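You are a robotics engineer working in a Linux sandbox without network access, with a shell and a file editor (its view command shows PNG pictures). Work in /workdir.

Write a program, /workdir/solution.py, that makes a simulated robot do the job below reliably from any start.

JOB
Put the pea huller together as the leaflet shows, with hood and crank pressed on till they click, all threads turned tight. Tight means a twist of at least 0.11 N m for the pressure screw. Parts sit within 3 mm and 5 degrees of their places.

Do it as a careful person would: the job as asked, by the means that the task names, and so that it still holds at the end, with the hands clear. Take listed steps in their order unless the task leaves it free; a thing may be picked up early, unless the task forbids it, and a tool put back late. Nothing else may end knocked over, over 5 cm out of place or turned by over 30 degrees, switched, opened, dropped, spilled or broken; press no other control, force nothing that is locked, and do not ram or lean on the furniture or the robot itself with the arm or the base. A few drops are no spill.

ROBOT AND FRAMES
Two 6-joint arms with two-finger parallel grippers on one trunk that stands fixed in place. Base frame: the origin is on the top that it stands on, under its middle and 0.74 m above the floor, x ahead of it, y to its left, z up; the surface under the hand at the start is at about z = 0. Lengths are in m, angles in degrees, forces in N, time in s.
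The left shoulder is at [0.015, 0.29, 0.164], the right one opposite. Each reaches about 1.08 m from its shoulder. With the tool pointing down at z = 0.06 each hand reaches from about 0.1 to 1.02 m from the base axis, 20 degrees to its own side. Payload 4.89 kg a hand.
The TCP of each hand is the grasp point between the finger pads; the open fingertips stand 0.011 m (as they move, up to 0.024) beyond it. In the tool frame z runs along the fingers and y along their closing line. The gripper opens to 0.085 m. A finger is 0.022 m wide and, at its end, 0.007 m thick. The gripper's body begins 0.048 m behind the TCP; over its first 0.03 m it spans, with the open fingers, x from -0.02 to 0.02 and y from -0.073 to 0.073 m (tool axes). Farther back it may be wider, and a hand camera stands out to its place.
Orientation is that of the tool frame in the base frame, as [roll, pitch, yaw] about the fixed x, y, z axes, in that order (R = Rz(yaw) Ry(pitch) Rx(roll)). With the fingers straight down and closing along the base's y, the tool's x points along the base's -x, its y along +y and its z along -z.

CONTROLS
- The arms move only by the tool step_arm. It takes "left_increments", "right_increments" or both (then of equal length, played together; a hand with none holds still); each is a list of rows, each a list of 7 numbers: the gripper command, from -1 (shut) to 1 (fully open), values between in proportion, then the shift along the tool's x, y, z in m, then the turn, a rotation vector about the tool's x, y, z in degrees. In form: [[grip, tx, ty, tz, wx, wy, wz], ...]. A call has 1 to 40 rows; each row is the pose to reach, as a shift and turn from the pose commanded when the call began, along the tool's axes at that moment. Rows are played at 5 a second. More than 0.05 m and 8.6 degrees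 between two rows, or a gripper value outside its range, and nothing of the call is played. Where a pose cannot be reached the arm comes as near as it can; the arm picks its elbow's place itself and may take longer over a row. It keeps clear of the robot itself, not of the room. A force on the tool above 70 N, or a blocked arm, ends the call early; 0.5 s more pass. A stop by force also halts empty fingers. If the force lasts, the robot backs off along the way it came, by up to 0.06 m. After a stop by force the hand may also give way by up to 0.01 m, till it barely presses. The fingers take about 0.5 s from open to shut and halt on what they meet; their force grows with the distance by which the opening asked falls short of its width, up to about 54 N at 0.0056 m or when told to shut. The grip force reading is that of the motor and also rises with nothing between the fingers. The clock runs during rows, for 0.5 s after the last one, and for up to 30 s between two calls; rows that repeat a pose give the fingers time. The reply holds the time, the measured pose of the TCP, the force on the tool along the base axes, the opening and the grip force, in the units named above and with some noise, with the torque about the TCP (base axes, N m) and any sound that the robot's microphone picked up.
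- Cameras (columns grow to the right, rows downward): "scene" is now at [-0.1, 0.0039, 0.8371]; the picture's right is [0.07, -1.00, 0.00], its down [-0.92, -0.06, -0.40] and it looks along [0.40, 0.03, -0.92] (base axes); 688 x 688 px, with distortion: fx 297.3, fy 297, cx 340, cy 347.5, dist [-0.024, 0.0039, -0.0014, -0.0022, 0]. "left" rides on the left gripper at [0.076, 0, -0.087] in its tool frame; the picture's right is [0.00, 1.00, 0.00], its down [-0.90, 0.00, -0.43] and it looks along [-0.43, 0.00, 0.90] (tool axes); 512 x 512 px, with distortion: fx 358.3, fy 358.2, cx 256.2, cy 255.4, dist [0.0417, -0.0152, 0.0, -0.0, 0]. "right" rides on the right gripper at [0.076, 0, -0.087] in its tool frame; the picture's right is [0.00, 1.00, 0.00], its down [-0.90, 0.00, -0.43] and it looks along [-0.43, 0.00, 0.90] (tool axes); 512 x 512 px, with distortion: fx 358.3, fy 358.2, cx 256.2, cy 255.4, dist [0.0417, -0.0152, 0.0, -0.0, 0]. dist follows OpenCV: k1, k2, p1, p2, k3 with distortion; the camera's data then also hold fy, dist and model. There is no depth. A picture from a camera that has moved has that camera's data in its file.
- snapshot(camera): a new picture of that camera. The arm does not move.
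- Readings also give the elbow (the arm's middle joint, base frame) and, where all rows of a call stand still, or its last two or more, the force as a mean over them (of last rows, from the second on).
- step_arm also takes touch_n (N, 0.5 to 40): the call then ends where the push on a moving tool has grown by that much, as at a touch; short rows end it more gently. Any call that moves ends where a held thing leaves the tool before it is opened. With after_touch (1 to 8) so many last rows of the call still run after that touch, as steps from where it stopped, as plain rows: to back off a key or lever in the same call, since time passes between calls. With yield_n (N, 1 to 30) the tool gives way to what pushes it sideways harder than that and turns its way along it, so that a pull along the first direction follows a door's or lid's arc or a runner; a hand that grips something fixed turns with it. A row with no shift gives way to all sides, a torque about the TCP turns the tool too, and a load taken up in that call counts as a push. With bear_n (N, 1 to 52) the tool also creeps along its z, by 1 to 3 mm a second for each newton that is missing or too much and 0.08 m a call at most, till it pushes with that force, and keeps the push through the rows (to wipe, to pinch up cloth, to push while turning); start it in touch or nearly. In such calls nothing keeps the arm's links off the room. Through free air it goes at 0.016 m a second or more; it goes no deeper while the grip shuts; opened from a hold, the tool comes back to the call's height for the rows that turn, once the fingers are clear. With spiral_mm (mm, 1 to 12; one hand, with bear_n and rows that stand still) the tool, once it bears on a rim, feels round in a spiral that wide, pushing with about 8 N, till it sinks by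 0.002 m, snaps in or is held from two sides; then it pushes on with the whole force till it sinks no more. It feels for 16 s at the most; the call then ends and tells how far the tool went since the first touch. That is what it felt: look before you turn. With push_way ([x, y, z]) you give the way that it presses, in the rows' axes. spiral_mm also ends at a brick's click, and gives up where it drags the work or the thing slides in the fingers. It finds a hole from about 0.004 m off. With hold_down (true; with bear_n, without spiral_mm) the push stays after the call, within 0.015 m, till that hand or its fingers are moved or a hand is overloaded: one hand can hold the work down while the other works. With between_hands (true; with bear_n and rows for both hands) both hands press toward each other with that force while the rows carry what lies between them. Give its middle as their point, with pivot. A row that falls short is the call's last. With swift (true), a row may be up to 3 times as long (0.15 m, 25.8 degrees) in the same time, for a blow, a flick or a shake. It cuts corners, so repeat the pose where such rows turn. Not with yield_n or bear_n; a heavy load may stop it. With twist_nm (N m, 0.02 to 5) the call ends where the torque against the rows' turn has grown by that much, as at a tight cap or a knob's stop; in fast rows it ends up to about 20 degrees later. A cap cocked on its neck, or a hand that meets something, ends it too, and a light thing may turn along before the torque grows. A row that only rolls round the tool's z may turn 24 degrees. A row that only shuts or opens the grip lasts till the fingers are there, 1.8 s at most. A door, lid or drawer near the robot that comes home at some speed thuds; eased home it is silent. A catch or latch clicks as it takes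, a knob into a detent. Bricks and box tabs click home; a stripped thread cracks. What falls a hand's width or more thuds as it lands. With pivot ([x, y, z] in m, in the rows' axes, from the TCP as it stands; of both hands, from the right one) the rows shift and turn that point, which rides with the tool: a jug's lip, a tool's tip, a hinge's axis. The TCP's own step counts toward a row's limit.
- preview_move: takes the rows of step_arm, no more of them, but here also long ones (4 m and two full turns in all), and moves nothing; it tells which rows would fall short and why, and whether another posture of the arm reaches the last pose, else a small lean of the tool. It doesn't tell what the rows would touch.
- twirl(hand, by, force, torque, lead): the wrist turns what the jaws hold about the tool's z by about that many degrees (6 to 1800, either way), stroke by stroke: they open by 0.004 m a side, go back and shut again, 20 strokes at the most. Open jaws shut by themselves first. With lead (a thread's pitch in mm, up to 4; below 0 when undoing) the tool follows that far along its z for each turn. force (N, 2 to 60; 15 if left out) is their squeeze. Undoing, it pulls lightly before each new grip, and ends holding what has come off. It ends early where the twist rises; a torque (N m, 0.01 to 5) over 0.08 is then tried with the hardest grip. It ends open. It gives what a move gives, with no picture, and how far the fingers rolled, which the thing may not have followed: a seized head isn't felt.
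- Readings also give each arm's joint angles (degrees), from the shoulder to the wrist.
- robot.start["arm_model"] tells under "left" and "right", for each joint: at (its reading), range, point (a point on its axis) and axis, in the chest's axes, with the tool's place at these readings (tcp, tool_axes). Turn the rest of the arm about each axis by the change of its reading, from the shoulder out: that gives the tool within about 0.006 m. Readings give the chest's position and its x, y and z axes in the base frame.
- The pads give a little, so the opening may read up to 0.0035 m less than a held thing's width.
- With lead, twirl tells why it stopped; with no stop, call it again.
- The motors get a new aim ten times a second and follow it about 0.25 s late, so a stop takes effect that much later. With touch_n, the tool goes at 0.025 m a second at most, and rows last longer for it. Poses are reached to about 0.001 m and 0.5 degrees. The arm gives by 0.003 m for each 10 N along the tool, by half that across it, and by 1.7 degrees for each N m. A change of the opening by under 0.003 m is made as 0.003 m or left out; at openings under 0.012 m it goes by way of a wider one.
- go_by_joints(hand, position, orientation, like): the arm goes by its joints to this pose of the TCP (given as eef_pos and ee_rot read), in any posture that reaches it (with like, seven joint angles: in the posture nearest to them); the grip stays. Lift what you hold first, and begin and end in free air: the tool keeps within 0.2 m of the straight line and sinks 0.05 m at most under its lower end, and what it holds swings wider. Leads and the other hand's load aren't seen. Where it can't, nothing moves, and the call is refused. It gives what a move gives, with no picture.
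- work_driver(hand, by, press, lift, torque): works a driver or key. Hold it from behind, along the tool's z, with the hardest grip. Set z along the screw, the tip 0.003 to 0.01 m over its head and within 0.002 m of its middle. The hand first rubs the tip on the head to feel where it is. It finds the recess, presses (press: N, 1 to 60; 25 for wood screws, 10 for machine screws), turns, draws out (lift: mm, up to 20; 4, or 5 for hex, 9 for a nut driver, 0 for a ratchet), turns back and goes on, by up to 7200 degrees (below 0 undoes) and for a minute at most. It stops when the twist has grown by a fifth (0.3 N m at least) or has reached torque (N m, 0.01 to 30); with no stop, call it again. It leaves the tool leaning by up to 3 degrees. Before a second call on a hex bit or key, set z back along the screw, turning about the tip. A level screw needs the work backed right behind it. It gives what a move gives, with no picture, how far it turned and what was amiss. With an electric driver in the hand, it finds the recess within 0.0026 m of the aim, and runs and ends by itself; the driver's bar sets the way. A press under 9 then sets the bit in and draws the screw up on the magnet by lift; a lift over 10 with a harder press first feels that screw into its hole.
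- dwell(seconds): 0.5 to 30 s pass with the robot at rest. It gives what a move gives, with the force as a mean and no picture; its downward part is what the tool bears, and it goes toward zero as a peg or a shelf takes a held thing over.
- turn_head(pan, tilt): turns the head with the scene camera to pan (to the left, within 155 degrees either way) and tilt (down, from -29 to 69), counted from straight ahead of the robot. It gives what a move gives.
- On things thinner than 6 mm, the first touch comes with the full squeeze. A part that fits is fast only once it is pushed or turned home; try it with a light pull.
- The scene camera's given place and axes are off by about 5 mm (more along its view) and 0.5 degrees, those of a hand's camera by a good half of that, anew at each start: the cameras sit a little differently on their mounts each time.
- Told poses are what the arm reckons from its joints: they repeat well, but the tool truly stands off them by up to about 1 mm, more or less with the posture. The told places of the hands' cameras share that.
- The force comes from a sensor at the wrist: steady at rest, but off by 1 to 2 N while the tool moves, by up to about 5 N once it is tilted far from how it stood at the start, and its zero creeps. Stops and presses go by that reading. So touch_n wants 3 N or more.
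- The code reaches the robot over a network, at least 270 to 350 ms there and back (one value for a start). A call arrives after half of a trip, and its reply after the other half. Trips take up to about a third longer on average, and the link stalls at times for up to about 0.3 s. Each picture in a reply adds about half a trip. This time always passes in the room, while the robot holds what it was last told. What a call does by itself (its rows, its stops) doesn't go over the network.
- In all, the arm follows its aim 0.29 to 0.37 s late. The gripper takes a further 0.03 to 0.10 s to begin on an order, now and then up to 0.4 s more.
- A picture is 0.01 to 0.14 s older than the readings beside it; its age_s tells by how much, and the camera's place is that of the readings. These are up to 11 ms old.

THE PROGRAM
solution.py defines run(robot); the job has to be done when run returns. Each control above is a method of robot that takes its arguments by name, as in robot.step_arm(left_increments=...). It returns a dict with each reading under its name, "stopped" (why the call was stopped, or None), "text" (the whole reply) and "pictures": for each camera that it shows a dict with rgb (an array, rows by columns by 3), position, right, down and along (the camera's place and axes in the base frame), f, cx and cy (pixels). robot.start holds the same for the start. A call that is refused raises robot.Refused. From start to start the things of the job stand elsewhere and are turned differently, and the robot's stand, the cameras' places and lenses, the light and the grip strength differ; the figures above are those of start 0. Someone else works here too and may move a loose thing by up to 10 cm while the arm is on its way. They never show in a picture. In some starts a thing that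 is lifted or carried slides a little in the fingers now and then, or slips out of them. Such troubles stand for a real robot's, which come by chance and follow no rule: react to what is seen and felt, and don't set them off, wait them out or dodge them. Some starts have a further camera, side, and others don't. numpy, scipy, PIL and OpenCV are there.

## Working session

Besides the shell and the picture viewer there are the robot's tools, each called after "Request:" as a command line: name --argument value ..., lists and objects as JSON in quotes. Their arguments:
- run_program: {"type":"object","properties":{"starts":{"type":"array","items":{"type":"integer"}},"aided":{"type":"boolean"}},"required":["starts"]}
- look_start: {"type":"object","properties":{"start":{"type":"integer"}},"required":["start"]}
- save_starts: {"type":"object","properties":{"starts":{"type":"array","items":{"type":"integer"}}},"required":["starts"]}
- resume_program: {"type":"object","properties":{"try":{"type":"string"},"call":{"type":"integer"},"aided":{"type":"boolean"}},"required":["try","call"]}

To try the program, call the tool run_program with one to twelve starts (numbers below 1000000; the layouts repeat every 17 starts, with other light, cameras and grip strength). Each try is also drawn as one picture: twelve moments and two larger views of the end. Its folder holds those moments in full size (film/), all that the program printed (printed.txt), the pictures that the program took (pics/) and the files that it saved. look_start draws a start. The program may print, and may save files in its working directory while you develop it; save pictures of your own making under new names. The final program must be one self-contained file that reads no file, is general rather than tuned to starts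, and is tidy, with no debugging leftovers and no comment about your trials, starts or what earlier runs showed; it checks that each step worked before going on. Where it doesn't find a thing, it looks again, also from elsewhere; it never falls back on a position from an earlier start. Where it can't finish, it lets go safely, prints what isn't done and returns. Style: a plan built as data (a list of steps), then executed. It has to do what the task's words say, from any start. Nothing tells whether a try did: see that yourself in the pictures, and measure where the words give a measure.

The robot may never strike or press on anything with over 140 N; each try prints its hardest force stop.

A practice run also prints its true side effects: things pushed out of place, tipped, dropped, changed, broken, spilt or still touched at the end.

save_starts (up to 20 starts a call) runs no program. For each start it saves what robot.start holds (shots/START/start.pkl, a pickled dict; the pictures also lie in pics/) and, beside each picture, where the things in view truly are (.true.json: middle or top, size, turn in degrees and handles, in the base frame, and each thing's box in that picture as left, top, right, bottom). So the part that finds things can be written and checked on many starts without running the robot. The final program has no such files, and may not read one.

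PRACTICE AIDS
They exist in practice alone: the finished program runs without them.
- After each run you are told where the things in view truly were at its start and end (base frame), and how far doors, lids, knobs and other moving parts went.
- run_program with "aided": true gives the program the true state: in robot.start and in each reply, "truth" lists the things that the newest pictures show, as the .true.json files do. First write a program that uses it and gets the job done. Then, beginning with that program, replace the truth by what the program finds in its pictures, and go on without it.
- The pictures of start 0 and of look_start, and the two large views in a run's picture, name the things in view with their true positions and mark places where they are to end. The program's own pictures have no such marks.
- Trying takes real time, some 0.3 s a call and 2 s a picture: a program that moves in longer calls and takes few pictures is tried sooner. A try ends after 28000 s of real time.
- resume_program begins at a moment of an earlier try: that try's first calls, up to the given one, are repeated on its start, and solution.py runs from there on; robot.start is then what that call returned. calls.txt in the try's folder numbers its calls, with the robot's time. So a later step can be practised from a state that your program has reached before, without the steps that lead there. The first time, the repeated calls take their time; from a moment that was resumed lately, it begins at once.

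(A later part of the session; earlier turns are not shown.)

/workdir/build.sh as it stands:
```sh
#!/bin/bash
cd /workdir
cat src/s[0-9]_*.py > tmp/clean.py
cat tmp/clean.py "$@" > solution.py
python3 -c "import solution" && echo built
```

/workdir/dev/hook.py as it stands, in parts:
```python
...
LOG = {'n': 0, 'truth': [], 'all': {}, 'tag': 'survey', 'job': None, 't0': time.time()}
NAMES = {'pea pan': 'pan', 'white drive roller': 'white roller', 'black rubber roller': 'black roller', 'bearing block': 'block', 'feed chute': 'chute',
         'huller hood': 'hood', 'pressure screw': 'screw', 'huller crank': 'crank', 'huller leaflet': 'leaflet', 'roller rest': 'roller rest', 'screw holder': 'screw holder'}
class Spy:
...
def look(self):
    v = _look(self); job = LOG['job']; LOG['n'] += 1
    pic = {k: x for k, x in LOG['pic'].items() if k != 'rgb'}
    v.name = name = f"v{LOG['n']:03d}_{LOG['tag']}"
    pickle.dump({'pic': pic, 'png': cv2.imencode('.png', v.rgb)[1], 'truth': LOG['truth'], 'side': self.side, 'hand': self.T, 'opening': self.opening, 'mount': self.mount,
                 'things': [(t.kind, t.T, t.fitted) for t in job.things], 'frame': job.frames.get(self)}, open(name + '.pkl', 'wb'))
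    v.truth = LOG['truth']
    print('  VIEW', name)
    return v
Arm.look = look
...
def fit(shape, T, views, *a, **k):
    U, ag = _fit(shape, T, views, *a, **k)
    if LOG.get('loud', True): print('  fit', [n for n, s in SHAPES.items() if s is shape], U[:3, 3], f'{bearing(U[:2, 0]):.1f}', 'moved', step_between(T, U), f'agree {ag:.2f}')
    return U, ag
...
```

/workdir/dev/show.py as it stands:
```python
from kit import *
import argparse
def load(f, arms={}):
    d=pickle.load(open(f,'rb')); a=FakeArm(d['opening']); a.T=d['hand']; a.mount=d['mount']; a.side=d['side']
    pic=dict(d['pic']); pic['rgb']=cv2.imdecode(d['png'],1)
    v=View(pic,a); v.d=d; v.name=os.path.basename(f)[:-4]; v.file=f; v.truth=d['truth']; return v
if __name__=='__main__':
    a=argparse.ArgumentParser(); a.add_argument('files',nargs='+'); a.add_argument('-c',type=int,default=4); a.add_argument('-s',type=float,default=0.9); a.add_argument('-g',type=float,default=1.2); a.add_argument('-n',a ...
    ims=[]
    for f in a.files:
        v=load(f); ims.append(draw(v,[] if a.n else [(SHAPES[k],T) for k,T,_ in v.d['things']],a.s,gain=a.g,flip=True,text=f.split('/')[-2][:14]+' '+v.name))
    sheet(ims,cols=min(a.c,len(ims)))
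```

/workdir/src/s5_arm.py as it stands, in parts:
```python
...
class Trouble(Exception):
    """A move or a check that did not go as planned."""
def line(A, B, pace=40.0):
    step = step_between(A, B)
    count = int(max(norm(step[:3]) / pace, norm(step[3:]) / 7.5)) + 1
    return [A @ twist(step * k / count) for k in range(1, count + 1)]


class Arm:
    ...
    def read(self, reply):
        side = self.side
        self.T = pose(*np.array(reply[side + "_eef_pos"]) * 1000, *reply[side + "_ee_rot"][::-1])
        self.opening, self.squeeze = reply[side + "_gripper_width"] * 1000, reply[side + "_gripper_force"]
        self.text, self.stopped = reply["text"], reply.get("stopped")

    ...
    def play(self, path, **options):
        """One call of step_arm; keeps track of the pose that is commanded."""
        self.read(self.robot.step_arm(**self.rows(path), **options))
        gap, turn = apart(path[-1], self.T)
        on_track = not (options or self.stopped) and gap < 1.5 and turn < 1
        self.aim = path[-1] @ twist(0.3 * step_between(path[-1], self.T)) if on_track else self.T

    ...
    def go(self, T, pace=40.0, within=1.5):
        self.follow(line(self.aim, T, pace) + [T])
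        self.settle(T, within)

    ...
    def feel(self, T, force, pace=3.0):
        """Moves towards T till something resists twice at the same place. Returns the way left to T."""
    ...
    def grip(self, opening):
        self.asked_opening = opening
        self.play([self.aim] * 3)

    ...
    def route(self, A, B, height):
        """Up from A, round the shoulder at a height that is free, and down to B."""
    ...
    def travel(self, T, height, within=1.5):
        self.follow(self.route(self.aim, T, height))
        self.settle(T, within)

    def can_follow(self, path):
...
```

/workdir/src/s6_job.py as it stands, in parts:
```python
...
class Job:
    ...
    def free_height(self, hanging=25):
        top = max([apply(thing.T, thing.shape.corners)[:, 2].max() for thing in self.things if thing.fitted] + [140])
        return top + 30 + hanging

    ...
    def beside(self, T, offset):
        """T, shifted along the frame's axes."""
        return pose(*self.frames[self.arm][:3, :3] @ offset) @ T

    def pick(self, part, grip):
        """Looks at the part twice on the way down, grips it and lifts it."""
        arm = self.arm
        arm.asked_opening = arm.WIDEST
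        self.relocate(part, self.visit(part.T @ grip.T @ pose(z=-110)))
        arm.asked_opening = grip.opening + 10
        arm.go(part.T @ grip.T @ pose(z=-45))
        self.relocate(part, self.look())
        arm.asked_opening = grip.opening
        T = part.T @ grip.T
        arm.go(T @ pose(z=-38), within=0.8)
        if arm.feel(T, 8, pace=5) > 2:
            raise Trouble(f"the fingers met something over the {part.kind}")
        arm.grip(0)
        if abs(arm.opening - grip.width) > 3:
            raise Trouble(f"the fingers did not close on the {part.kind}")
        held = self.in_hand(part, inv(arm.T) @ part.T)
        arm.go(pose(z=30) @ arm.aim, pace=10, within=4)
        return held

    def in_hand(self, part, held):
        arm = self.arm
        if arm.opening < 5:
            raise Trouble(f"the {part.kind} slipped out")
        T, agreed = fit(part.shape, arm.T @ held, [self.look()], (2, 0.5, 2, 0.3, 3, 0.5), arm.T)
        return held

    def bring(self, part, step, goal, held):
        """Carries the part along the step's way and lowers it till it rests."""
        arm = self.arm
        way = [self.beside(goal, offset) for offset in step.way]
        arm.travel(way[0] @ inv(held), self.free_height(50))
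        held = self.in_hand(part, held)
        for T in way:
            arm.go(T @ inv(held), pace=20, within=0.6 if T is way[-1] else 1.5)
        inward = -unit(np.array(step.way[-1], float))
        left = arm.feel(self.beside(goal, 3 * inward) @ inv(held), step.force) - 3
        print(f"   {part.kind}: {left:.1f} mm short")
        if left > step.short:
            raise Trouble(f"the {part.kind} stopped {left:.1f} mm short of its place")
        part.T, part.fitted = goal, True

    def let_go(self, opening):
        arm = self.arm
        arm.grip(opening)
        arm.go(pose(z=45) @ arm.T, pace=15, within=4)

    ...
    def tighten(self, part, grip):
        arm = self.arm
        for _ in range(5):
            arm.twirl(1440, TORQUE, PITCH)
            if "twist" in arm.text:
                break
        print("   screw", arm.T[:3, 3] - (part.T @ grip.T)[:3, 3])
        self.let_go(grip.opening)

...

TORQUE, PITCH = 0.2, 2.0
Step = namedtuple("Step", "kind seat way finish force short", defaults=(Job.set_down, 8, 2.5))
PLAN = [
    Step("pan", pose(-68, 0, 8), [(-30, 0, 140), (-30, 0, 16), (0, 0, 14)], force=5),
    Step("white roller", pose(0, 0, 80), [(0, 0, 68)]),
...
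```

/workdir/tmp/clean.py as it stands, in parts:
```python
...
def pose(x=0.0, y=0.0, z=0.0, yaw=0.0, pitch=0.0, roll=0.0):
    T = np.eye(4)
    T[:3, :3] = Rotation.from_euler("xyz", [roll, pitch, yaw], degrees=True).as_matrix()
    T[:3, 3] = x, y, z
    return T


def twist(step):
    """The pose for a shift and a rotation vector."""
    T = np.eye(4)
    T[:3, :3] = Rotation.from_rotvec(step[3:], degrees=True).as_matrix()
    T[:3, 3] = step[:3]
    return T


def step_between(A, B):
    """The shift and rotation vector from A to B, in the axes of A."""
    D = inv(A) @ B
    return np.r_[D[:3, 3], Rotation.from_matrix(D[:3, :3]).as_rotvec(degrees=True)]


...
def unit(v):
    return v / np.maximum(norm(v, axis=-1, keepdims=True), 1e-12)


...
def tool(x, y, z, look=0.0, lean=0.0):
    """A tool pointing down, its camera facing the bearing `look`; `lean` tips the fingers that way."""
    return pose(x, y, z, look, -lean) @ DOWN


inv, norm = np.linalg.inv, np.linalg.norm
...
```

```bash
cd /workdir && python3 - <<'E'
p='src/s6_job.py'; s=open(p).read()
s=s.replace('''        held = self.in_hand(part, inv(arm.T) @ part.T)
''','''        held = self.in_hand(part, twist(step_between(arm.T, T) * (1, 0, 1, 0, 1, 0)) @ inv(grip.T))
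''')
s=s.replace('''        T, agreed = fit(part.shape, arm.T @ held, [self.look()], (2, 0.5, 2, 0.3, 3, 0.5), arm.T)
        return held
''','''        view = self.look()
        T, agreed = fit(part.shape, view.hand @ held, [view], (2, 0, 2, 0, 3, 0), view.hand)
        return held
''')
s=s.replace('''        arm.travel(way[0] @ inv(held), self.free_height(50))
        held = self.in_hand(part, held)
        for T in way:
            arm.go(T @ inv(held), pace=20, within=0.6 if T is way[-1] else 1.5)
        inward = -unit(np.array(step.way[-1], float))
        left = arm.feel(self.beside(goal, 3 * inward) @ inv(held), step.force) - 3
        print(f"   {part.kind}: {left:.1f} mm short")
        if left > step.short:
            raise Trouble(f"the {part.kind} stopped {left:.1f} mm short of its place")
''','''        arm.travel(way[0] @ inv(held), self.free_height(50))
        for T in way[1:]:
            arm.go(T @ inv(held), pace=20)
        held = self.in_hand(part, held)
        inward = -unit(np.array(step.way[-1], float))
        for a, b in NUDGES:
            nudge = np.array([a, 0, b] if inward[1] else [a, b, 0])
            arm.go(self.beside(way[-1], nudge) @ inv(held), pace=10, within=0.6)
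            left = arm.feel(self.beside(goal, 3 * inward + nudge) @ inv(held), step.force) - 3
            print(f"   {part.kind}: {left:.1f} mm short", a, b)
            if left < step.short:
                break
        else:
            raise Trouble(f"the {part.kind} stopped {left:.1f} mm short of its place")
''')
s=s.replace('''TORQUE, PITCH''','''NUDGES = (0, 0), (1.2, 0), (-1.2, 0), (0, 1.2), (0, -1.2)
TORQUE, PITCH''',1) if False else s
s=s.replace('''

TORQUE, PITCH = 0.2, 2.0''','''

NUDGES = (0, 0), (1.2, 0), (-1.2, 0), (0, 1.2), (0, -1.2)
TORQUE, PITCH = 0.2, 2.0''')
s=s.replace('pose(-68, 0, 8)','pose(-67.7, 0, 8)')
open(p,'w').write(s)
p='dev/hook.py'; s=open(p).read()
s=s.replace("""    print('  VIEW', name)
""","""    print('  VIEW', name, *[f"{np.array(t['centre']) * 1000} y{t['yaw']:.0f} t{t['tilt']}" for t in v.truth if NAMES[t['name']].replace(' ', '') == name.split('_')[-1]])
""")
open(p,'w').write(s)
E
./build.sh dev/aided.py dev/hook.py
```

```text
built
```

Request:
run_program --starts '[0]' --aided true

```text
start 0: the program ran to its end; ended at 802 s after 322 calls; force stops 0; side effects: none; picture: runs/013_start0/film.png
truly, at the start (base frame, m): pea pan middle [0.246, 0.16, 0.018], turned -86.0 degrees; white drive roller middle [0.299, -0.25, 0.023], turned 70.0 degrees; black rubber roller middle [0.364, -0.243, 0.023], turned 11.0 degrees; bearing block middle [0.213, -0.363, 0.015], turned 111.0 degrees; bearing block middle [0.428, -0.282, 0.015], turned -21.0 degrees; feed chute middle [0.262, 0.349, 0.019], turned 98.0 degrees; huller hood middle [0.392, 0.342, 0.013], turned 86.0 degrees; pressure screw middle [0.441, -0.356, 0.014], turned 170.0 degrees; huller crank middle [0.159, -0.176, 0.01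], turned 15.0 degrees; huller leaflet middle [0.56, 0.096, 0.133], turned -89.0 degrees; roller rest middle [0.332, -0.24, 0.007], turned -94.0 degrees; screw holder middle [0.315, -0.365, 0.009], turned 0.0 degrees
truly, at the end (base frame, m): pea pan middle [0.204, -0.001, 0.026], turned -90.0 degrees; white drive roller middle [0.29, -0.011, 0.08], turned 0.0 degrees; bearing block middle [0.29, -0.056, 0.131], turned -90.0 degrees; feed chute middle [0.235, 0.0, 0.086], turned -90.0 degrees; huller hood middle [0.291, 0.016, 0.143], turned -90.0 degrees; pressure screw middle [0.291, 0.074, 0.158], turned 1.0 degrees; pressure screw middle [0.291, -0.039, 0.167], turned -85.0 degrees; huller crank middle [0.29, -0.107, 0.052], turned 175.0 degrees
54 stopped in row 2 (right hand): the force on the tool changed by as much as was asked; the commanded pose now lies on the row's line, as far along as t
   crank: 0.3 mm short 0 0
[303] 760s r n6  [ 340.7 -122.2   71.4] [179.8   0.2 -90.2] F[ 4.5 -5.8  4.6] w19.6/54
[304] 762s r n3  [ 340.5 -122.3   71.2] [179.7   0.2 -90.2] F[ 0.2  0.3 -0.1] w24.1/0
[305] 766s r n15  [ 290.  -122.5   38.6] [-180.     0.3  -89.9] F[ 3.8 -3.6  0.2] w24.1/0
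[306] 769s r n3  [ 289.5 -122.4   38.3] [179.9   0.5 -90. ] F[ 0.4 -0.4 -0.1] w36.1/0
[307] 770s r n2  [ 291.5 -123.1   76. ] [-179.5   -0.5  -89.5] F[ 1.  -1.9 -0.9] w36.1/0 heard: pop
[308] 772s r n3  [ 291.5 -123.    76.9] [-179.5   -0.4  -90. ] F[ 0.6 -1.  -0.5] w0.0/43
[309] 773s r n2  [ 290.8 -114.6   96.3] [180.   -0.4 -89.9] F[ 0.2 -0.3 -0.2] w0.0/43
[310] 775s r n2  [ 291.9 -114.8   96.3] [180.   -0.4 -89.9] F[ 0.3 -0.3  0. ] w0.0/44
[311] 776s r n2  [ 291.  -115.6   96.3] [180.    0.1 -89.9] F[ 0.5 -0.3 -0.3] w0.0/44
[312] 778s r n6 {'touch_n': 5} [ 291.4 -107.4   96.1] [180.    0.  -89.9] F[ 0.8 -1.   0.2] w0.0/44 stopped in row 6 (right hand): the force on the tool changed by as much as was asked; the commanded pose now lies on the row's line, as far along as t
[313] 780s r n2 {'touch_n': 5} [ 291.4 -107.4   96.2] [180.   0. -90.] F[ 0.8 -1.5  0.1] w0.0/44 stopped in row 2 (right hand): the force on the tool changed by as much as was asked; the commanded pose now lies on the row's line, as far along as t
[314] 782s r n6 {'bear_n': 16} [ 291.3 -106.9   96.2] [-180.    -0.6  -90. ] F[  0.8 -15.3   1.4] w0.0/44
[315] 784s r n6 {'bear_n': 24} [ 291.7 -107.    96.1] [-180.    -0.9  -90. ] F[  1.2 -22.8   2.1] w0.0/44
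[316] 786s r n6 {'bear_n': 32} [ 291.9 -105.7   96.8] [-179.9   -1.1  -90.1] F[  2.5 -31.2   4.1] w0.0/44 heard: snap
[317] 788s r n3  [ 291.7 -118.8   95.6] [179.9   0.1 -89.9] F[ 1.   0.1 -0.2] w0.0/43
>> inspect_crank real 748
[318] 789s r n3  [ 291.3 -118.6  155.8] [-179.9    0.1  -90. ] F[ 1.1 -0.2 -0.4] w84.8/0
  VIEW v064_inspect_crank [ 290. -107.   52.] y175 t90
[320] 795s r n20  [ 378.3 -569.5  352.1] [179.8  -0.1 173.5] F[ 0.4  0.  -0.4] w84.8/0
[321] 800s r n20  [-203.6 -823.6  377.7] [179.5   0.3  51.6] F[ 0.6 -0.2  0.3] w84.8/0
[322] 801s r n4  [-269.6 -780.2  379.7] [179.8   0.2  39.8] F[ 0.9 -0.1 -0.1] w84.8/0
mount right [-0.   0.3 -4.4 -0.   0.  -0. ] [291.4  -0.8  -0.   -0.    0.   -0. ]
mount left [ 0.8 -0.7 -0.6 -0.1  0.2 -0.2] [290.2  -0.6  -0.   -0.    0.   -0. ]
real 759 cpu 7
```

```bash
cd /workdir && grep -v "^\[" runs/013_start0/printed.txt | cut -c1-170 | grep -v "^>> in_hand\|^>> find\|^>> choose" | sed -n 20,200p
```

```text
  VIEW v012_measure_frame
  VIEW v013_measure_frame
  VIEW v014_measure_frame
stock [('frame', array([290.2,  -0.6,  -0. ])), ('pan', array([264.6, 161.3,   0. ])), ('white roller', array([ 299.8, -238.2,   23. ])), ('black roller', array([ 364., -
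>> pick_pan real 72
  VIEW v015_pick_pan [246. 160.  18.] y-86 t0
  fit ['pan'] [265.5 161.6   0. ] 4.1 moved [ 0.9  0.3  0.   0.  -0.   0.1] agree 0.99
  VIEW v016_pick_pan [170. 173.  18.] y-86 t0
!! MOVED pan [265.5 161.6   0. ] [188.6 174.3   0. ]
  fit ['pan'] [188.9 174.7   0. ] 3.9 moved [ 0.3  0.3  0.  -0.   0.  -0.1] agree 0.82
  VIEW v017_in_hand_pan [170. 173.  18.] y-86 t0
  fit ['pan'] [189.2 174.1   0.5] 3.9 moved [ 0.2  0.   0.4  0.  -0.3  0. ] agree 0.71
>> bring_pan real 87
  VIEW v018_in_hand_pan [204.  -1.  40.] y-90 t0
  fit ['pan'] [222.8  -1.   22. ] -0.1 moved [ 0.1  0.   0.2  0.  -0.1  0. ] agree 0.72
   pan: 0.3 mm short 0 0
>> inspect_pan real 101
  VIEW v019_inspect_pan [204.  -1.  26.] y-90 t0
>> pick_whiteroller real 103
  VIEW v020_pick_whiteroller [ 299. -250.   23.] y70 t90
  fit ['white roller'] [ 300.4 -238.1   23. ] -4.6 moved [ 0.6  0.2  0.  -0.  -0.  -0.6] agree 0.85
  VIEW v021_pick_whiteroller [ 299. -250.   23.] y70 t90
  fit ['white roller'] [ 300.4 -238.2   23. ] -4.5 moved [ 0.  -0.1  0.  -0.   0.   0.1] agree 0.86
  VIEW v022_in_hand_whiteroller [ 299. -250.   23.] y-4 t90
  fit ['white roller'] [ 300.  -238.3   21.6] -4.6 moved [-0.  -0.2 -1.4 -1.3  0.  -0. ] agree 0.67
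>> bring_whiteroller real 115
  VIEW v023_in_hand_whiteroller [290. -12. 148.] y140 t90
  fit ['white roller'] [290.3  -0.6 148.1] 0.1 moved [-0.   0.1 -0.2  0.3  0.   0. ] agree 0.70
   white roller: 0.3 mm short 0 0
>> inspect_whiteroller real 130
  VIEW v024_inspect_whiteroller [290. -12.  80.] y180 t90
>> pick_blackroller real 132
  VIEW v025_pick_blackroller [ 364. -243.   23.] y164 t90
  fit ['black roller'] [ 364.1 -242.9   23. ] -4.7 moved [ 0.1  0.1 -0.   0.   0.  -0.7] agree 0.91
  VIEW v026_pick_blackroller [ 364. -243.   23.] y164 t90
  fit ['black roller'] [ 363.9 -243.2   23. ] -4.5 moved [-0.2 -0.2 -0.   0.   0.   0.2] agree 0.90
  VIEW v027_in_hand_blackroller [ 364. -242.   23.] y175 t90
  fit ['black roller'] [ 363.5 -243.1   23.3] -4.4 moved [-0.   0.1  0.3  0.6  0.   0. ] agree 0.86
>> bring_blackroller real 144
  VIEW v028_in_hand_blackroller [290.   0. 148.] y-86 t90
  fit ['black roller'] [290.   -0.7 147.1] -0.3 moved [-0.  -0.4 -1.4 -1.5  0.  -0. ] agree 0.73
   black roller: -0.1 mm short 0 0
>> inspect_blackroller real 162
  VIEW v029_inspect_blackroller [290.   0. 110.] y-180 t90
>> pick_block real 165
  VIEW v030_pick_block [ 213. -363.   15.] y111 t0 [ 428. -282.   15.] y-21 t0
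  fit ['block'] [ 212.2 -363.2    0.2] -158.4 moved [ 0.8 -0.1 -0.   0.  -0.   0.6] agree 0.95
  VIEW v031_pick_block [ 213. -363.   15.] y111 t0 [ 428. -282.   15.] y-21 t0
  fit ['block'] [ 212.  -363.2    0.2] -159.4 moved [ 0.2 -0.1 -0.   0.  -0.  -1.1] agree 0.92
  VIEW v032_in_hand_block [ 213. -363.   15.] y111 t0 [ 428. -282.   15.] y-21 t0
  fit ['block'] [ 211.6 -363.3   -0.1] -159.3 moved [ 0.5 -0.  -0.3 -0.  -0.2  0. ] agree 0.86
>> bring_block real 179
  VIEW v033_in_hand_block [290. -58. 157.] y-90 t0 [ 428. -282.   15.] y-21 t0
  fit ['block'] [290.5 -57.8 143.1] -0.3 moved [-0.2 -0.   1.1 -0.  -1.   0. ] agree 0.87
   block: 0.2 mm short 0 0
>> inspect_block real 198
  VIEW v034_inspect_block [290. -56. 131.] y-90 t3 [ 428. -282.   15.] y-21 t0
>> pick_block real 210
  VIEW v035_pick_block [290. -56. 131.] y-90 t3 [ 428. -282.   15.] y-21 t0
  fit ['block'] [ 428.7 -282.3    0.2] 68.6 moved [-0.  -0.7 -0.   0.  -0.  -0.4] agree 0.97
  VIEW v036_pick_block [290. -56. 131.] y-90 t3 [ 428. -282.   15.] y-21 t0
  fit ['block'] [ 428.9 -282.     0.2] 69.0 moved [ 0.4 -0.1 -0.  -0.  -0.   0.4] agree 0.90
  VIEW v037_in_hand_block [290. -56. 131.] y-90 t3 [ 428. -282.   15.] y-21 t0
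  fit ['block'] [ 429.4 -281.8    1.1] 69.2 moved [ 0.3 -0.   0.9 -0.  -1.3  0. ] agree 0.82
>> bring_block real 230
  VIEW v038_in_hand_block [290. -56. 131.] y-90 t3 [291.  56. 157.] y-90 t0
  fit ['block'] [292.5  55.9 142.6] -0.2 moved [ 0.2 -0.   1.  -0.  -1.1  0. ] agree 0.86
   block: -1.4 mm short 0 0
>> inspect_block real 257
  VIEW v039_inspect_block [290. -57. 131.] y-90 t3 [290.  56. 131.] y-90 t2
>> pick_chute real 260
  VIEW v040_pick_chute [262. 349.  19.] y98 t0
  fit ['chute'] [242.7 346.5   0.2] -172.4 moved [-1.  -0.2  0.   0.   0.  -0.4] agree 0.78
  VIEW v041_pick_chute [262. 349.  19.] y98 t0
  fit ['chute'] [242.6 346.7   0.2] -172.5 moved [ 0.  -0.2  0.   0.   0.  -0.1] agree 0.80
  VIEW v042_in_hand_chute [262. 349.  19.] y98 t0
  fit ['chute'] [242.8 346.5   0.8] -172.7 moved [-0.1 -0.   0.7 -0.   0.2  0. ] agree 0.73
>> bring_chute real 277
  VIEW v043_in_hand_chute [235.   0. 111.] y-90 t0
  fit ['chute'] [256.4  -0.4  93.6] -0.3 moved [-0.3 -0.   1.  -0.   0.3  0. ] agree 0.69
   chute: 1.1 mm short 0 0
>> inspect_chute real 297
  VIEW v044_inspect_chute [235.   0.  86.] y-90 t3
>> pick_hood real 308
  VIEW v045_pick_hood [392. 342.  13.] y86 t0
  fit ['hood'] [391.9 341.8  -0.1] 175.8 moved [ 0.1  0.2  0.  -0.   0.  -0.2] agree 0.93
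  VIEW v046_pick_hood [392. 342.  13.] y86 t0
  fit ['hood'] [392.2 342.3  -0.1] 175.8 moved [-0.3 -0.5  0.  -0.   0.  -0. ] agree 0.94
  VIEW v047_in_hand_hood [391. 342.  13.] y86 t0
  fit ['hood'] [391.7 342.5   0.2] 175.9 moved [-0.  -0.1  0.3  0.   0.   0. ] agree 0.87
>> bring_hood real 328
  VIEW v048_in_hand_hood [290.   0. 167.] y-90 t0
  fit ['hood'] [289.7  -0.2 153.9] -0.2 moved [-0.  -0.2 -0.  -0.3  0.   0. ] agree 0.78
   hood: 2.1 mm short 0 0
>> inspect_hood real 375
  VIEW v049_inspect_hood [290.   0. 141.] y-90 t0
>> pick_screw real 386
  VIEW v050_pick_screw [ 441. -356.   14.] y170 t0
  fit ['screw'] [ 441.3 -357.     0.6] 170.0 moved [-0.5  1.  -0.   0.   0.   0. ] agree 0.75
  VIEW v051_pick_screw [ 441. -356.   14.] y170 t0
  fit ['screw'] [ 441.9 -357.9    0.6] 170.0 moved [-0.7  0.8 -0.  -0.  -0.  -0. ] agree 0.77
  VIEW v052_in_hand_screw [ 440. -356.   14.] y170 t0
  fit ['screw'] [ 441.8 -357.7   -1.3] 170.0 moved [ 0.2 -0.2 -1.9 -2.  -2.4 -0. ] agree 0.83
>> bring_screw real 403
  VIEW v053_in_hand_screw [290. -59. 175.] y-90 t0
  fit ['screw'] [289.1 -60.4 162. ] -89.9 moved [ 2.4 -2.   0.2 -3.9 -4.6 -0. ] agree 0.75
   screw: 8.0 mm short 0 0
   screw [-0.6  0.9  1.5]
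>> inspect_screw real 511
  VIEW v054_inspect_screw [290. -57. 161.] y-86 t0
>> pick_screw real 522
  VIEW v055_pick_screw [  81. -276.   14.] y-21 t0 [290. -57. 161.] y-86 t0
  fit ['screw'] [  81.5 -276.5    0.6] -21.0 moved [ 0.6 -0.3 -0.   0.  -0.  -0. ] agree 0.84
  VIEW v056_pick_screw [  81. -276.   14.] y-21 t0 [290. -57. 161.] y-86 t0
  fit ['screw'] [  81.2 -275.8    0.6] -21.0 moved [-0.6  0.6 -0.  -0.  -0.   0. ] agree 0.77
  VIEW v057_in_hand_screw [  82. -276.   14.] y-21 t0 [290. -57. 161.] y-86 t0
  fit ['screw'] [  81.4 -275.5   -0.1] -21.0 moved [-0.1  0.1 -0.7  2.4  2.9 -0. ] agree 0.85
>> bring_screw real 546
  VIEW v058_in_hand_screw [291.  57. 174.] y-1 t0 [290. -57. 161.] y-86 t0
  fit ['screw'] [290.4  56.6 160.3] -0.2 moved [-0.1  0.1 -0.4  2.3  2.7 -0. ] agree 0.86
   screw: 6.4 mm short 0 0
   screw [-0.2  0.5 -0. ]
>> inspect_screw real 648
  VIEW v059_inspect_screw [290.  57. 161.] y1 t0 [290. -57. 161.] y-86 t0
>> pick_crank real 659
  VIEW v060_pick_crank [ 159. -176.   10.] y15 t90
  fit ['crank'] [ 123.4 -148.4   10. ] 15.6 moved [ 0.3  1.1  0.  -0.   0.   0.6] agree 0.85
  VIEW v061_pick_crank [ 159. -176.   10.] y15 t90
  fit ['crank'] [ 123.8 -147.9   10. ] 15.2 moved [ 0.5  0.3  0.   0.   0.  -0.4] agree 0.86
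  VIEW v062_in_hand_crank [ 159. -176.   10.] y15 t90
  fit ['crank'] [ 124.1 -147.1   10.4] 15.1 moved [ 0.   0.7  0.6  2.4 -0.  -0. ] agree 0.71
>> bring_crank real 679
  VIEW v063_in_hand_crank [ 318. -134.   80.] y0 t90
  fit ['crank'] [291.4 -96.8  78.6] -0.1 moved [ 0.   1.1 -1.1 -0.4  0.  -0. ] agree 0.79
   crank: 0.3 mm short 0 0
>> inspect_crank real 748
  VIEW v064_inspect_crank [ 290. -107.   52.] y175 t90
mount right [-0.   0.3 -4.4 -0.   0.  -0. ] [291.4  -0.8  -0.   -0.    0.   -0. ]
mount left [ 0.8 -0.7 -0.6 -0.1  0.2 -0.2] [290.2  -0.6  -0.   -0.    0.   -0. ]
real 759 cpu 7
```

View /workdir/runs/013_start0/film.png

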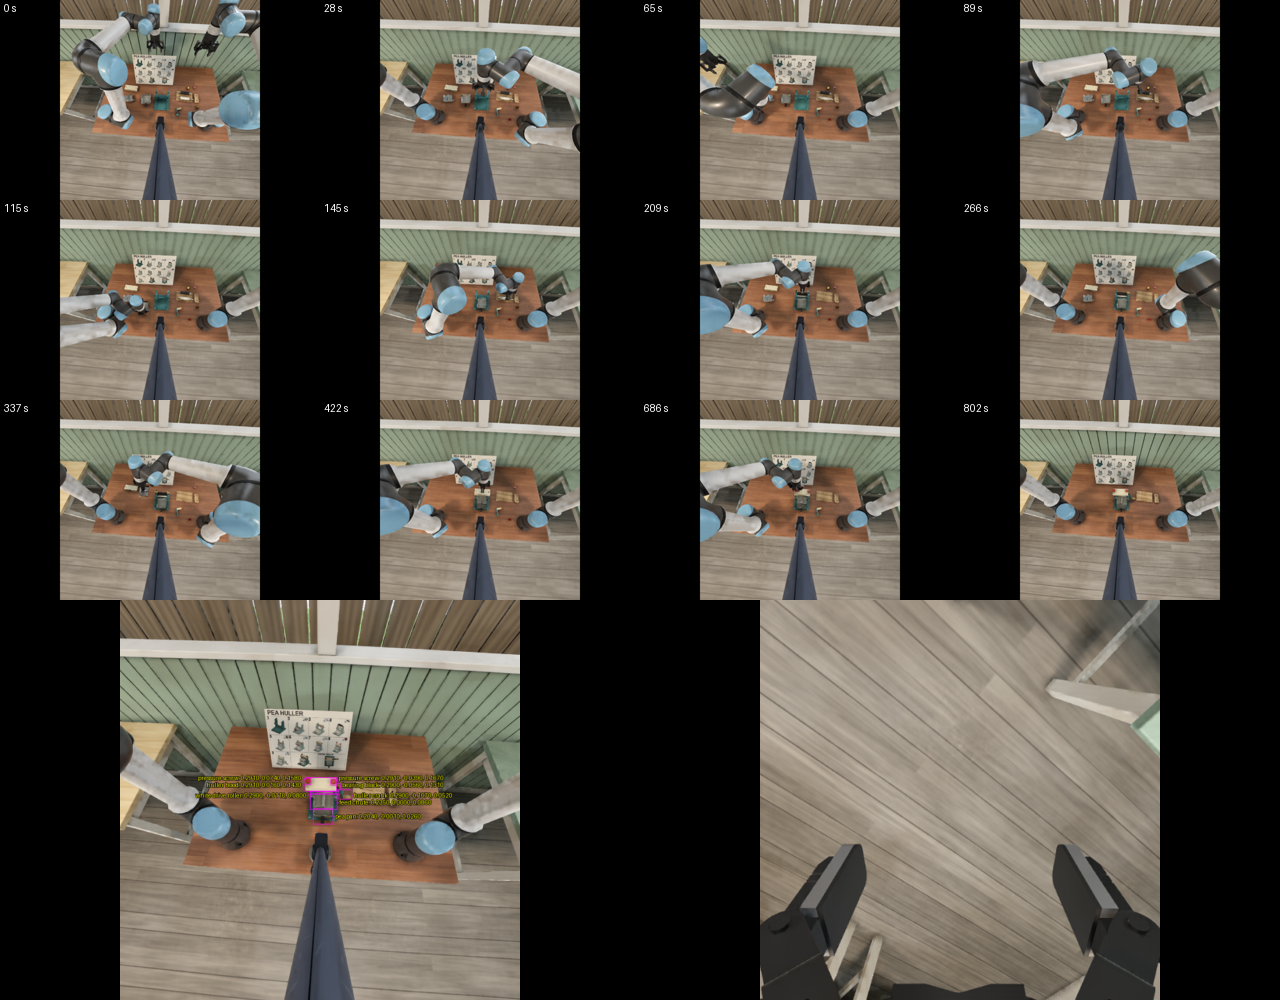

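```bash
cd /workdir && grep "^\[29[0-9]\|^\[30" runs/013_start0/printed.txt | cut -c1-170; cat dev/e8.py dev/e9.py; cd dev; python3 show.py ../runs/013_start0/v059*.pkl ../runs/013_start0/v06[0-4]*.pkl -c 3 -s 1.1
```

```text
[291] 739s r n3  [ 190.1 -181.9   72.2] [-179.9    0.1  -74.3] F[0.4 0.4 0.2] w45.9/0
[293] 740s r n2  [ 190.  -181.7   65.3] [-179.9    0.1  -74.9] F[ 0.7 -0.4  0. ] w36.1/0
[294] 743s r n8 {'touch_n': 8} [ 190.3 -181.4   26.9] [-179.9    0.1  -74.9] F[ 0.5 -0.5  0.3] w36.1/0
[295] 745s r n3  [ 190.2 -181.4   26.7] [-179.9    0.1  -74.8] F[ 0.6 -0.7  0.4] w19.9/53
[297] 747s r n4  [ 190.1 -181.7   56.6] [-179.9    0.1  -74.9] F[ 0.3  0.  -0.4] w19.9/54
[298] 752s r n16  [ 346.3 -147.8   96.4] [179.9   0.1 -90.1] F[ 0.3  0.3 -0.5] w19.9/54
[300] 753s r n2  [ 346.4 -147.9   96.4] [179.9   0.1 -90.1] F[ 0.2  0.1 -0.6] w19.9/54
[301] 756s r n10 {'touch_n': 6} [ 346.6 -122.1   96.4] [179.9   0.1 -90. ] F[ 0.2 -0.3 -0.5] w19.9/54 stopped in row 10 (right hand): the force on the tool changed by as 
[302] 758s r n2 {'touch_n': 6} [ 346.5 -121.8   96.4] [179.9   0.1 -89.8] F[ 0.4 -2.   0. ] w19.9/54 stopped in row 2 (right hand): the force on the tool changed by as mu
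[303] 760s r n6  [ 340.7 -122.2   71.4] [179.8   0.2 -90.2] F[ 4.5 -5.8  4.6] w19.6/54
[304] 762s r n3  [ 340.5 -122.3   71.2] [179.7   0.2 -90.2] F[ 0.2  0.3 -0.1] w24.1/0
[305] 766s r n15  [ 290.  -122.5   38.6] [-180.     0.3  -89.9] F[ 3.8 -3.6  0.2] w24.1/0
[306] 769s r n3  [ 289.5 -122.4   38.3] [179.9   0.5 -90. ] F[ 0.4 -0.4 -0.1] w36.1/0
[307] 770s r n2  [ 291.5 -123.1   76. ] [-179.5   -0.5  -89.5] F[ 1.  -1.9 -0.9] w36.1/0 heard: pop
[308] 772s r n3  [ 291.5 -123.    76.9] [-179.5   -0.4  -90. ] F[ 0.6 -1.  -0.5] w0.0/43
[309] 773s r n2  [ 290.8 -114.6   96.3] [180.   -0.4 -89.9] F[ 0.2 -0.3 -0.2] w0.0/43
F = pose((0.2905, -0.0002, 0))
def run(robot):
    L, R = Arm(robot, 'left'), Arm(robot, 'right')
    R.g = 37.5 / 42.5 - 1
    R.line(up(R.T, 0.26)); R.park()
    g = tool(mm(0, 0, 38), -90)
    pick(L, pose((0.081, -0.276, 0), 0) @ g, 50, 'screw2', 0.26)
    P = F @ pose(mm(0, 57, 150)) @ g
    L.travel(up(P, 0.26)); L.exact(pose(mm(0, 0, 10)) @ P); L.snap('screw2_above')
    L.line(pose(mm(0, 0, -15)) @ P, step=0.002, touch_n=4, tag='touch'); L.snap('screw2_touch')
    L.take(robot.twirl(hand='left', by=1500, force=15, torque=0.16, lead=2)); L.report('twirl'); L.snap('tw')
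    L.g = 50 / 42.5 - 1
    L.line(up(L.T, 0.26))
    C = pose((0.1236, -0.1491, 0.010), 15.46)
    g = tool(mm(55, -50, 17), 90)
    pick(L, C @ g, 45, 'crank', 0.26)
    P = F @ pose(mm(0, -89, 80)) @ g
    L.travel(up(pose(mm(0, -12, 0)) @ P, 0.26)); L.line(pose(mm(0, -12, 0)) @ P); L.exact(pose(mm(0, -8, 0)) @ P); L.snap('crank_front')
    L.line(pose(mm(0, 28, 0)) @ P, step=0.002, touch_n=6, tag='slip'); L.snap('crank_on')
F = pose((0.2905, -0.0002, 0))
def tr(a, name):
    a.snap(name); d = pickle.load(open(name + '.pkl', 'rb'))
    print([(t['name'], t['centre'], t['yaw'], t['tilt'], t['foot_top_z']) for t in d['truth'] if t['name'] in ('huller crank', 'white drive roller')])
def run(robot):
    L, R = Arm(robot, 'left'), Arm(robot, 'right')
    T0 = L.T.copy()
    for k in range(6):
        a = np.radians(np.linspace(15 * k, 15 * k + 15, 5)[1:])
        L.play([pose(mm(55 * np.cos(t) - 55, 0, -55 * np.sin(t))) @ T0 for t in a], 'arc'); tr(L, f'arc{k}')
    L.jaws(36); tr(L, 'free')
    L.line(up(L.T, 0.12)); L.jaws(0)
    P = F @ tool(mm(0, -112, 96), 90)
    L.line(up(P, 0.12)); L.exact(P); tr(L, 'before')
    L.line(pose(mm(0, 10, 0)) @ P, step=0.002, touch_n=5, tag='touch'); tr(L, 'touch')
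    for f in (10, 15, 20, 25, 30, 35, 40, 45, 50):
        L.play([L.T] * 6, f'bear{f}', bear_n=f, push_way=[-1, 0, 0])
        if 'heard' in L.last['text']: break
    tr(L, 'pressed')
    L.shift((0, -25, 0)); L.g = 1.0; L.line(up(L.T, 0.2)); L.travel(F @ tool(mm(0, -130, 150), 90, 30)); tr(L, 'end')
    L.line(up(L.T, 0.26)); L.g = 50 / 42.5 - 1
    P = F @ tool(mm(0, 57, 185), -90)
    L.travel(up(P, 0.26)); L.exact(P)
    for tq in (0.16, 0.16, 0.22, 0.28, 0.34, 0.4, 0.5):
        L.take(robot.twirl(hand='left', by=360, force=15, torque=tq, lead=2)); L.report(f'twirl {tq}')
        if 'heard' in L.last['text']: break
    L.line(up(L.T, 0.26))
```

View /workdir/tmp/a.jpg

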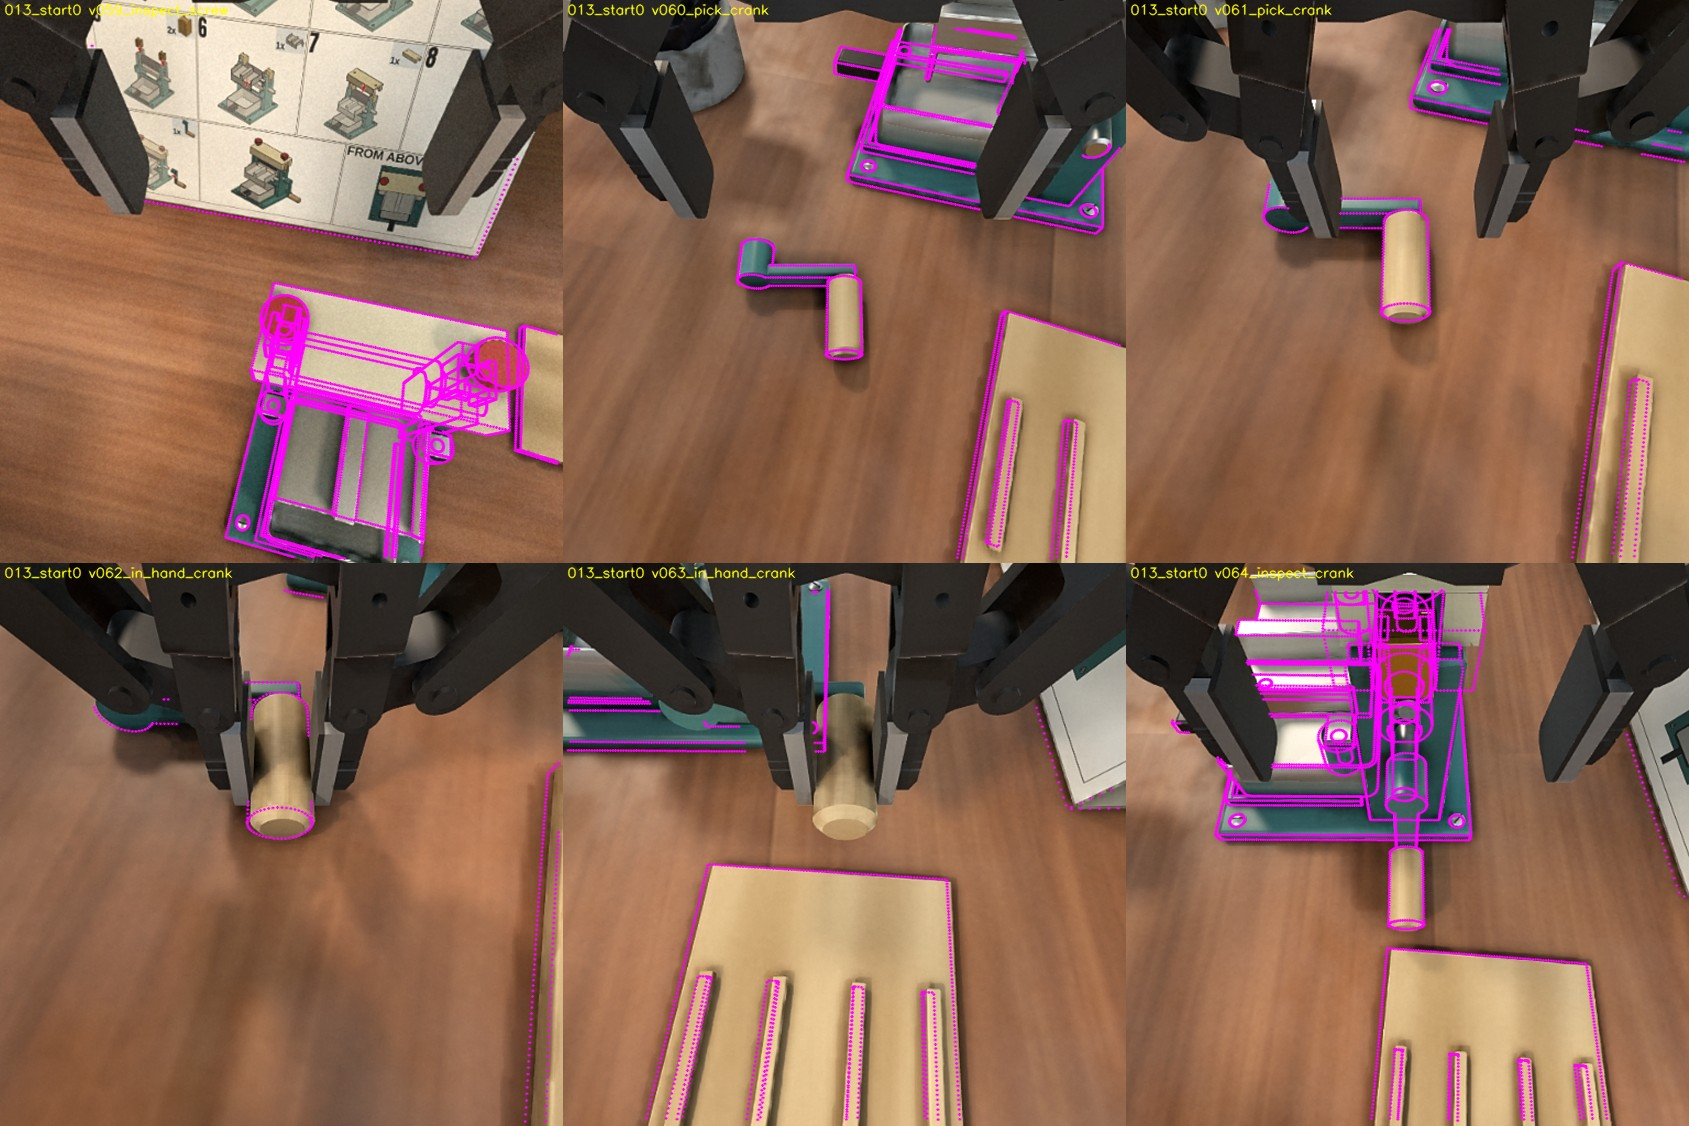

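```bash
cd /workdir && cat > dev/x1.py <<'E'
def run(robot):
    robot = Spy(robot); job = Job(robot); R, L = job.arms
    R.asked_opening = 36
    def tr(a, tag):
        LOG['tag'] = tag; v = a.look(); print([(NAMES[t['name']], t['centre']) for t in v.truth if NAMES[t['name']] in ('hood', 'crank', 'screw')])
    r = robot.r.snapshot(camera='scene'); cv2.imwrite('scene.png', r['pictures']['scene']['rgb'][..., ::-1]); print(r['text'])
    for T in (tool(190, 60, 150, -50, 50), tool(200, 80, 170, -55, 45), tool(220, 100, 190, -60, 40), tool(230, 130, 220, -65, 30)):
        if L.can_follow(L.route(L.aim, T, 260)):
            L.travel(T, 260); tr(L, 'side'); break
    for k in range(8):
        R.play(line(R.aim, pose(z=8) @ R.aim, 2), touch_n=3); tr(L, 'rise')
        if R.stopped: break
    print(R.text)
E
./build.sh dev/aided.py dev/hook.py dev/x1.py; grep -n "" runs/013_start0/calls.txt | sed -n 303,310p | cut -c1-200
```

```text
built
303:303 760.0 s step_arm
304:304 762.4 s step_arm
305:305 766.4 s step_arm
306:306 768.6 s step_arm
307:307 770.0 s step_arm
308:308 771.9 s step_arm
309:309 773.3 s step_arm
310:310 774.7 s step_arm
```

Request:
resume_program --try "013_start0" --call 306 --aided true

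```text
start 0: the program ran to its end; ended at 783 s after 10 calls; force stops 0; side effects: ps hood is still touched; picture: runs/014_start0/film.png
truly, at the start (base frame, m): pea pan middle [0.246, 0.16, 0.018], turned -86.0 degrees; white drive roller middle [0.299, -0.25, 0.023], turned 70.0 degrees; black rubber roller middle [0.364, -0.243, 0.023], turned 11.0 degrees; bearing block middle [0.213, -0.363, 0.015], turned 111.0 degrees; bearing block middle [0.428, -0.282, 0.015], turned -21.0 degrees; feed chute middle [0.262, 0.349, 0.019], turned 98.0 degrees; huller hood middle [0.392, 0.342, 0.013], turned 86.0 degrees; pressure screw middle [0.441, -0.356, 0.014], turned 170.0 degrees; huller crank middle [0.159, -0.176, 0.01], turned 15.0 degrees; huller leaflet middle [0.56, 0.096, 0.133], turned -89.0 degrees; roller rest middle [0.332, -0.24, 0.007], turned -94.0 degrees; screw holder middle [0.315, -0.365, 0.009], turned 0.0 degrees
truly, at the end (base frame, m): pea pan middle [0.204, -0.001, 0.026], turned -90.0 degrees; white drive roller middle [0.29, -0.011, 0.08], turned 0.0 degrees; black rubber roller middle [0.29, 0.001, 0.11], turned 180.0 degrees; bearing block middle [0.29, 0.058, 0.131], turned -90.0 degrees; feed chute middle [0.235, 0.0, 0.086], turned -90.0 degrees; huller hood middle [0.29, 0.0, 0.141], turned -90.0 degrees; pressure screw middle [0.29, 0.057, 0.161], turned 1.0 degrees; pressure screw middle [0.29, -0.057, 0.161], turned -86.0 degrees; huller crank middle [0.289, -0.112, 0.045], turned 69.0 degrees; roller rest middle [0.332, -0.24, 0.007], turned -94.0 degrees; screw holder middle [0.315, -0.365, 0.009], turned 0.0 degrees; huller leaflet middle [0.56, 0.096, 0.133], turned -89.0 degrees
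taken
[1] preview left hand would fall short: row 24 (row 24: the arm would meet the robot's body; short by 0.043 m and 0.0 degrees; no clear posture reaches the last pose from here; it does with the tool turned by [-6.0, 7.0, -11.0] degrees about 
[2] preview left hand would fall short: row 24 (row 24: the arm would meet the robot's body; short by 0.024 m and 0.0 degrees; no clear posture reaches the last pose from here; it does with the tool turned by [4.0, 12.0, -7.0] degrees about t
[3] preview every row is in reach
[4] 775s l n20  [369.2 718.4 325.3] [ 179.4   18.1 -130.4] F[-0.1  1.8 -1. ] w85.1/0
[5] 780s l n20  [219.3 100.4 225.7] [-180.    40.3  120.2] F[-0.2 -0.1  0.3] w85.1/0
[6] 781s l n1  [219.7 100.5 190.6] [179.9  40.1 119.7] F[0.3 0.1 0.7] w85.1/0
  VIEW v001_side
[('hood', [0.29, 0.0, 0.141]), ('screw', [0.29, 0.057, 0.161]), ('screw', [0.29, -0.057, 0.161]), ('crank', [0.289, -0.112, 0.045])]
[8] 783s r n4 {'touch_n': 3} [ 290.1 -122.5   39.2] [-180.     0.4  -89.9] F[ 0.7  0.1 -0.1] w36.1/0 stopped in row 2 (right hand): the force on the tool changed by as much as was asked; the commanded pose now lies on the row's line, as far along as t
  VIEW v002_rise
[('hood', [0.29, 0.0, 0.141]), ('screw', [0.29, 0.057, 0.161]), ('screw', [0.29, -0.057, 0.161]), ('crank', [0.289, -0.112, 0.045])]
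clock: 782.8
left_eef_pos: [0.2197, 0.1005, 0.1905]
left_ee_rot: [-180.0, 40.1, 119.7]
left_wrist_force: [0.1, 0.0, 1.0]
left_moment: [0.05, 0.05, 0.01]
left_gripper_width: 0.0851
left_gripper_force: 0.1
left_joint angles: [24.2, -43.6, 0.0, 156.5, 147.2, 67.7, -29.1]
left_elbow: [-0.2099, 0.5341, 0.4722]
right_eef_pos: [0.2901, -0.1225, 0.0392]
right_ee_rot: [-180.0, 0.4, -89.9]
right_wrist_force: [0.7, 0.1, -0.1]
right_moment: [-0.01, 0.08, 0.0]
right_gripper_width: 0.0361
right_gripper_force: 0.1
right_joint angles: [31.2, 1.0, 0.0, 140.8, 142.0, 89.7, -58.9]
right_elbow: [0.063, -0.41, 0.589]
right joints allow a turn about the tool's z of: [230.0, -110.0]
chest position: [0.0002, 0.0001, 0.1641]
chest axes: [[1.0, 0.0, 0.0], [0.0, 1.0, 0.0], [0.0, 0.0, 1.0]]
head pan, tilt: [3.8, 66.6]
stopped in row 2 (right hand): the force on the tool changed by as much as was asked; the commanded pose now lies on the row's line, as far along as the tool got
```

```bash
cd /workdir/dev; python3 - <<'E'
from show import *
v=load('../runs/014_start0/v002_rise.pkl')
im=cv2.resize(v.rgb[::-1,::-1,::-1],None,fx=2,fy=2,interpolation=cv2.INTER_CUBIC)
im=(255*(im/255.)**0.6).astype(np.uint8)
s=cv2.imread('../runs/014_start0/scene.png')[230:430,260:460]; s=cv2.resize(s,(1024,1024),interpolation=cv2.INTER_CUBIC)
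cv2.imwrite('../tmp/a.jpg',np.hstack([im,s]))
E
```

```text
(no output)
```

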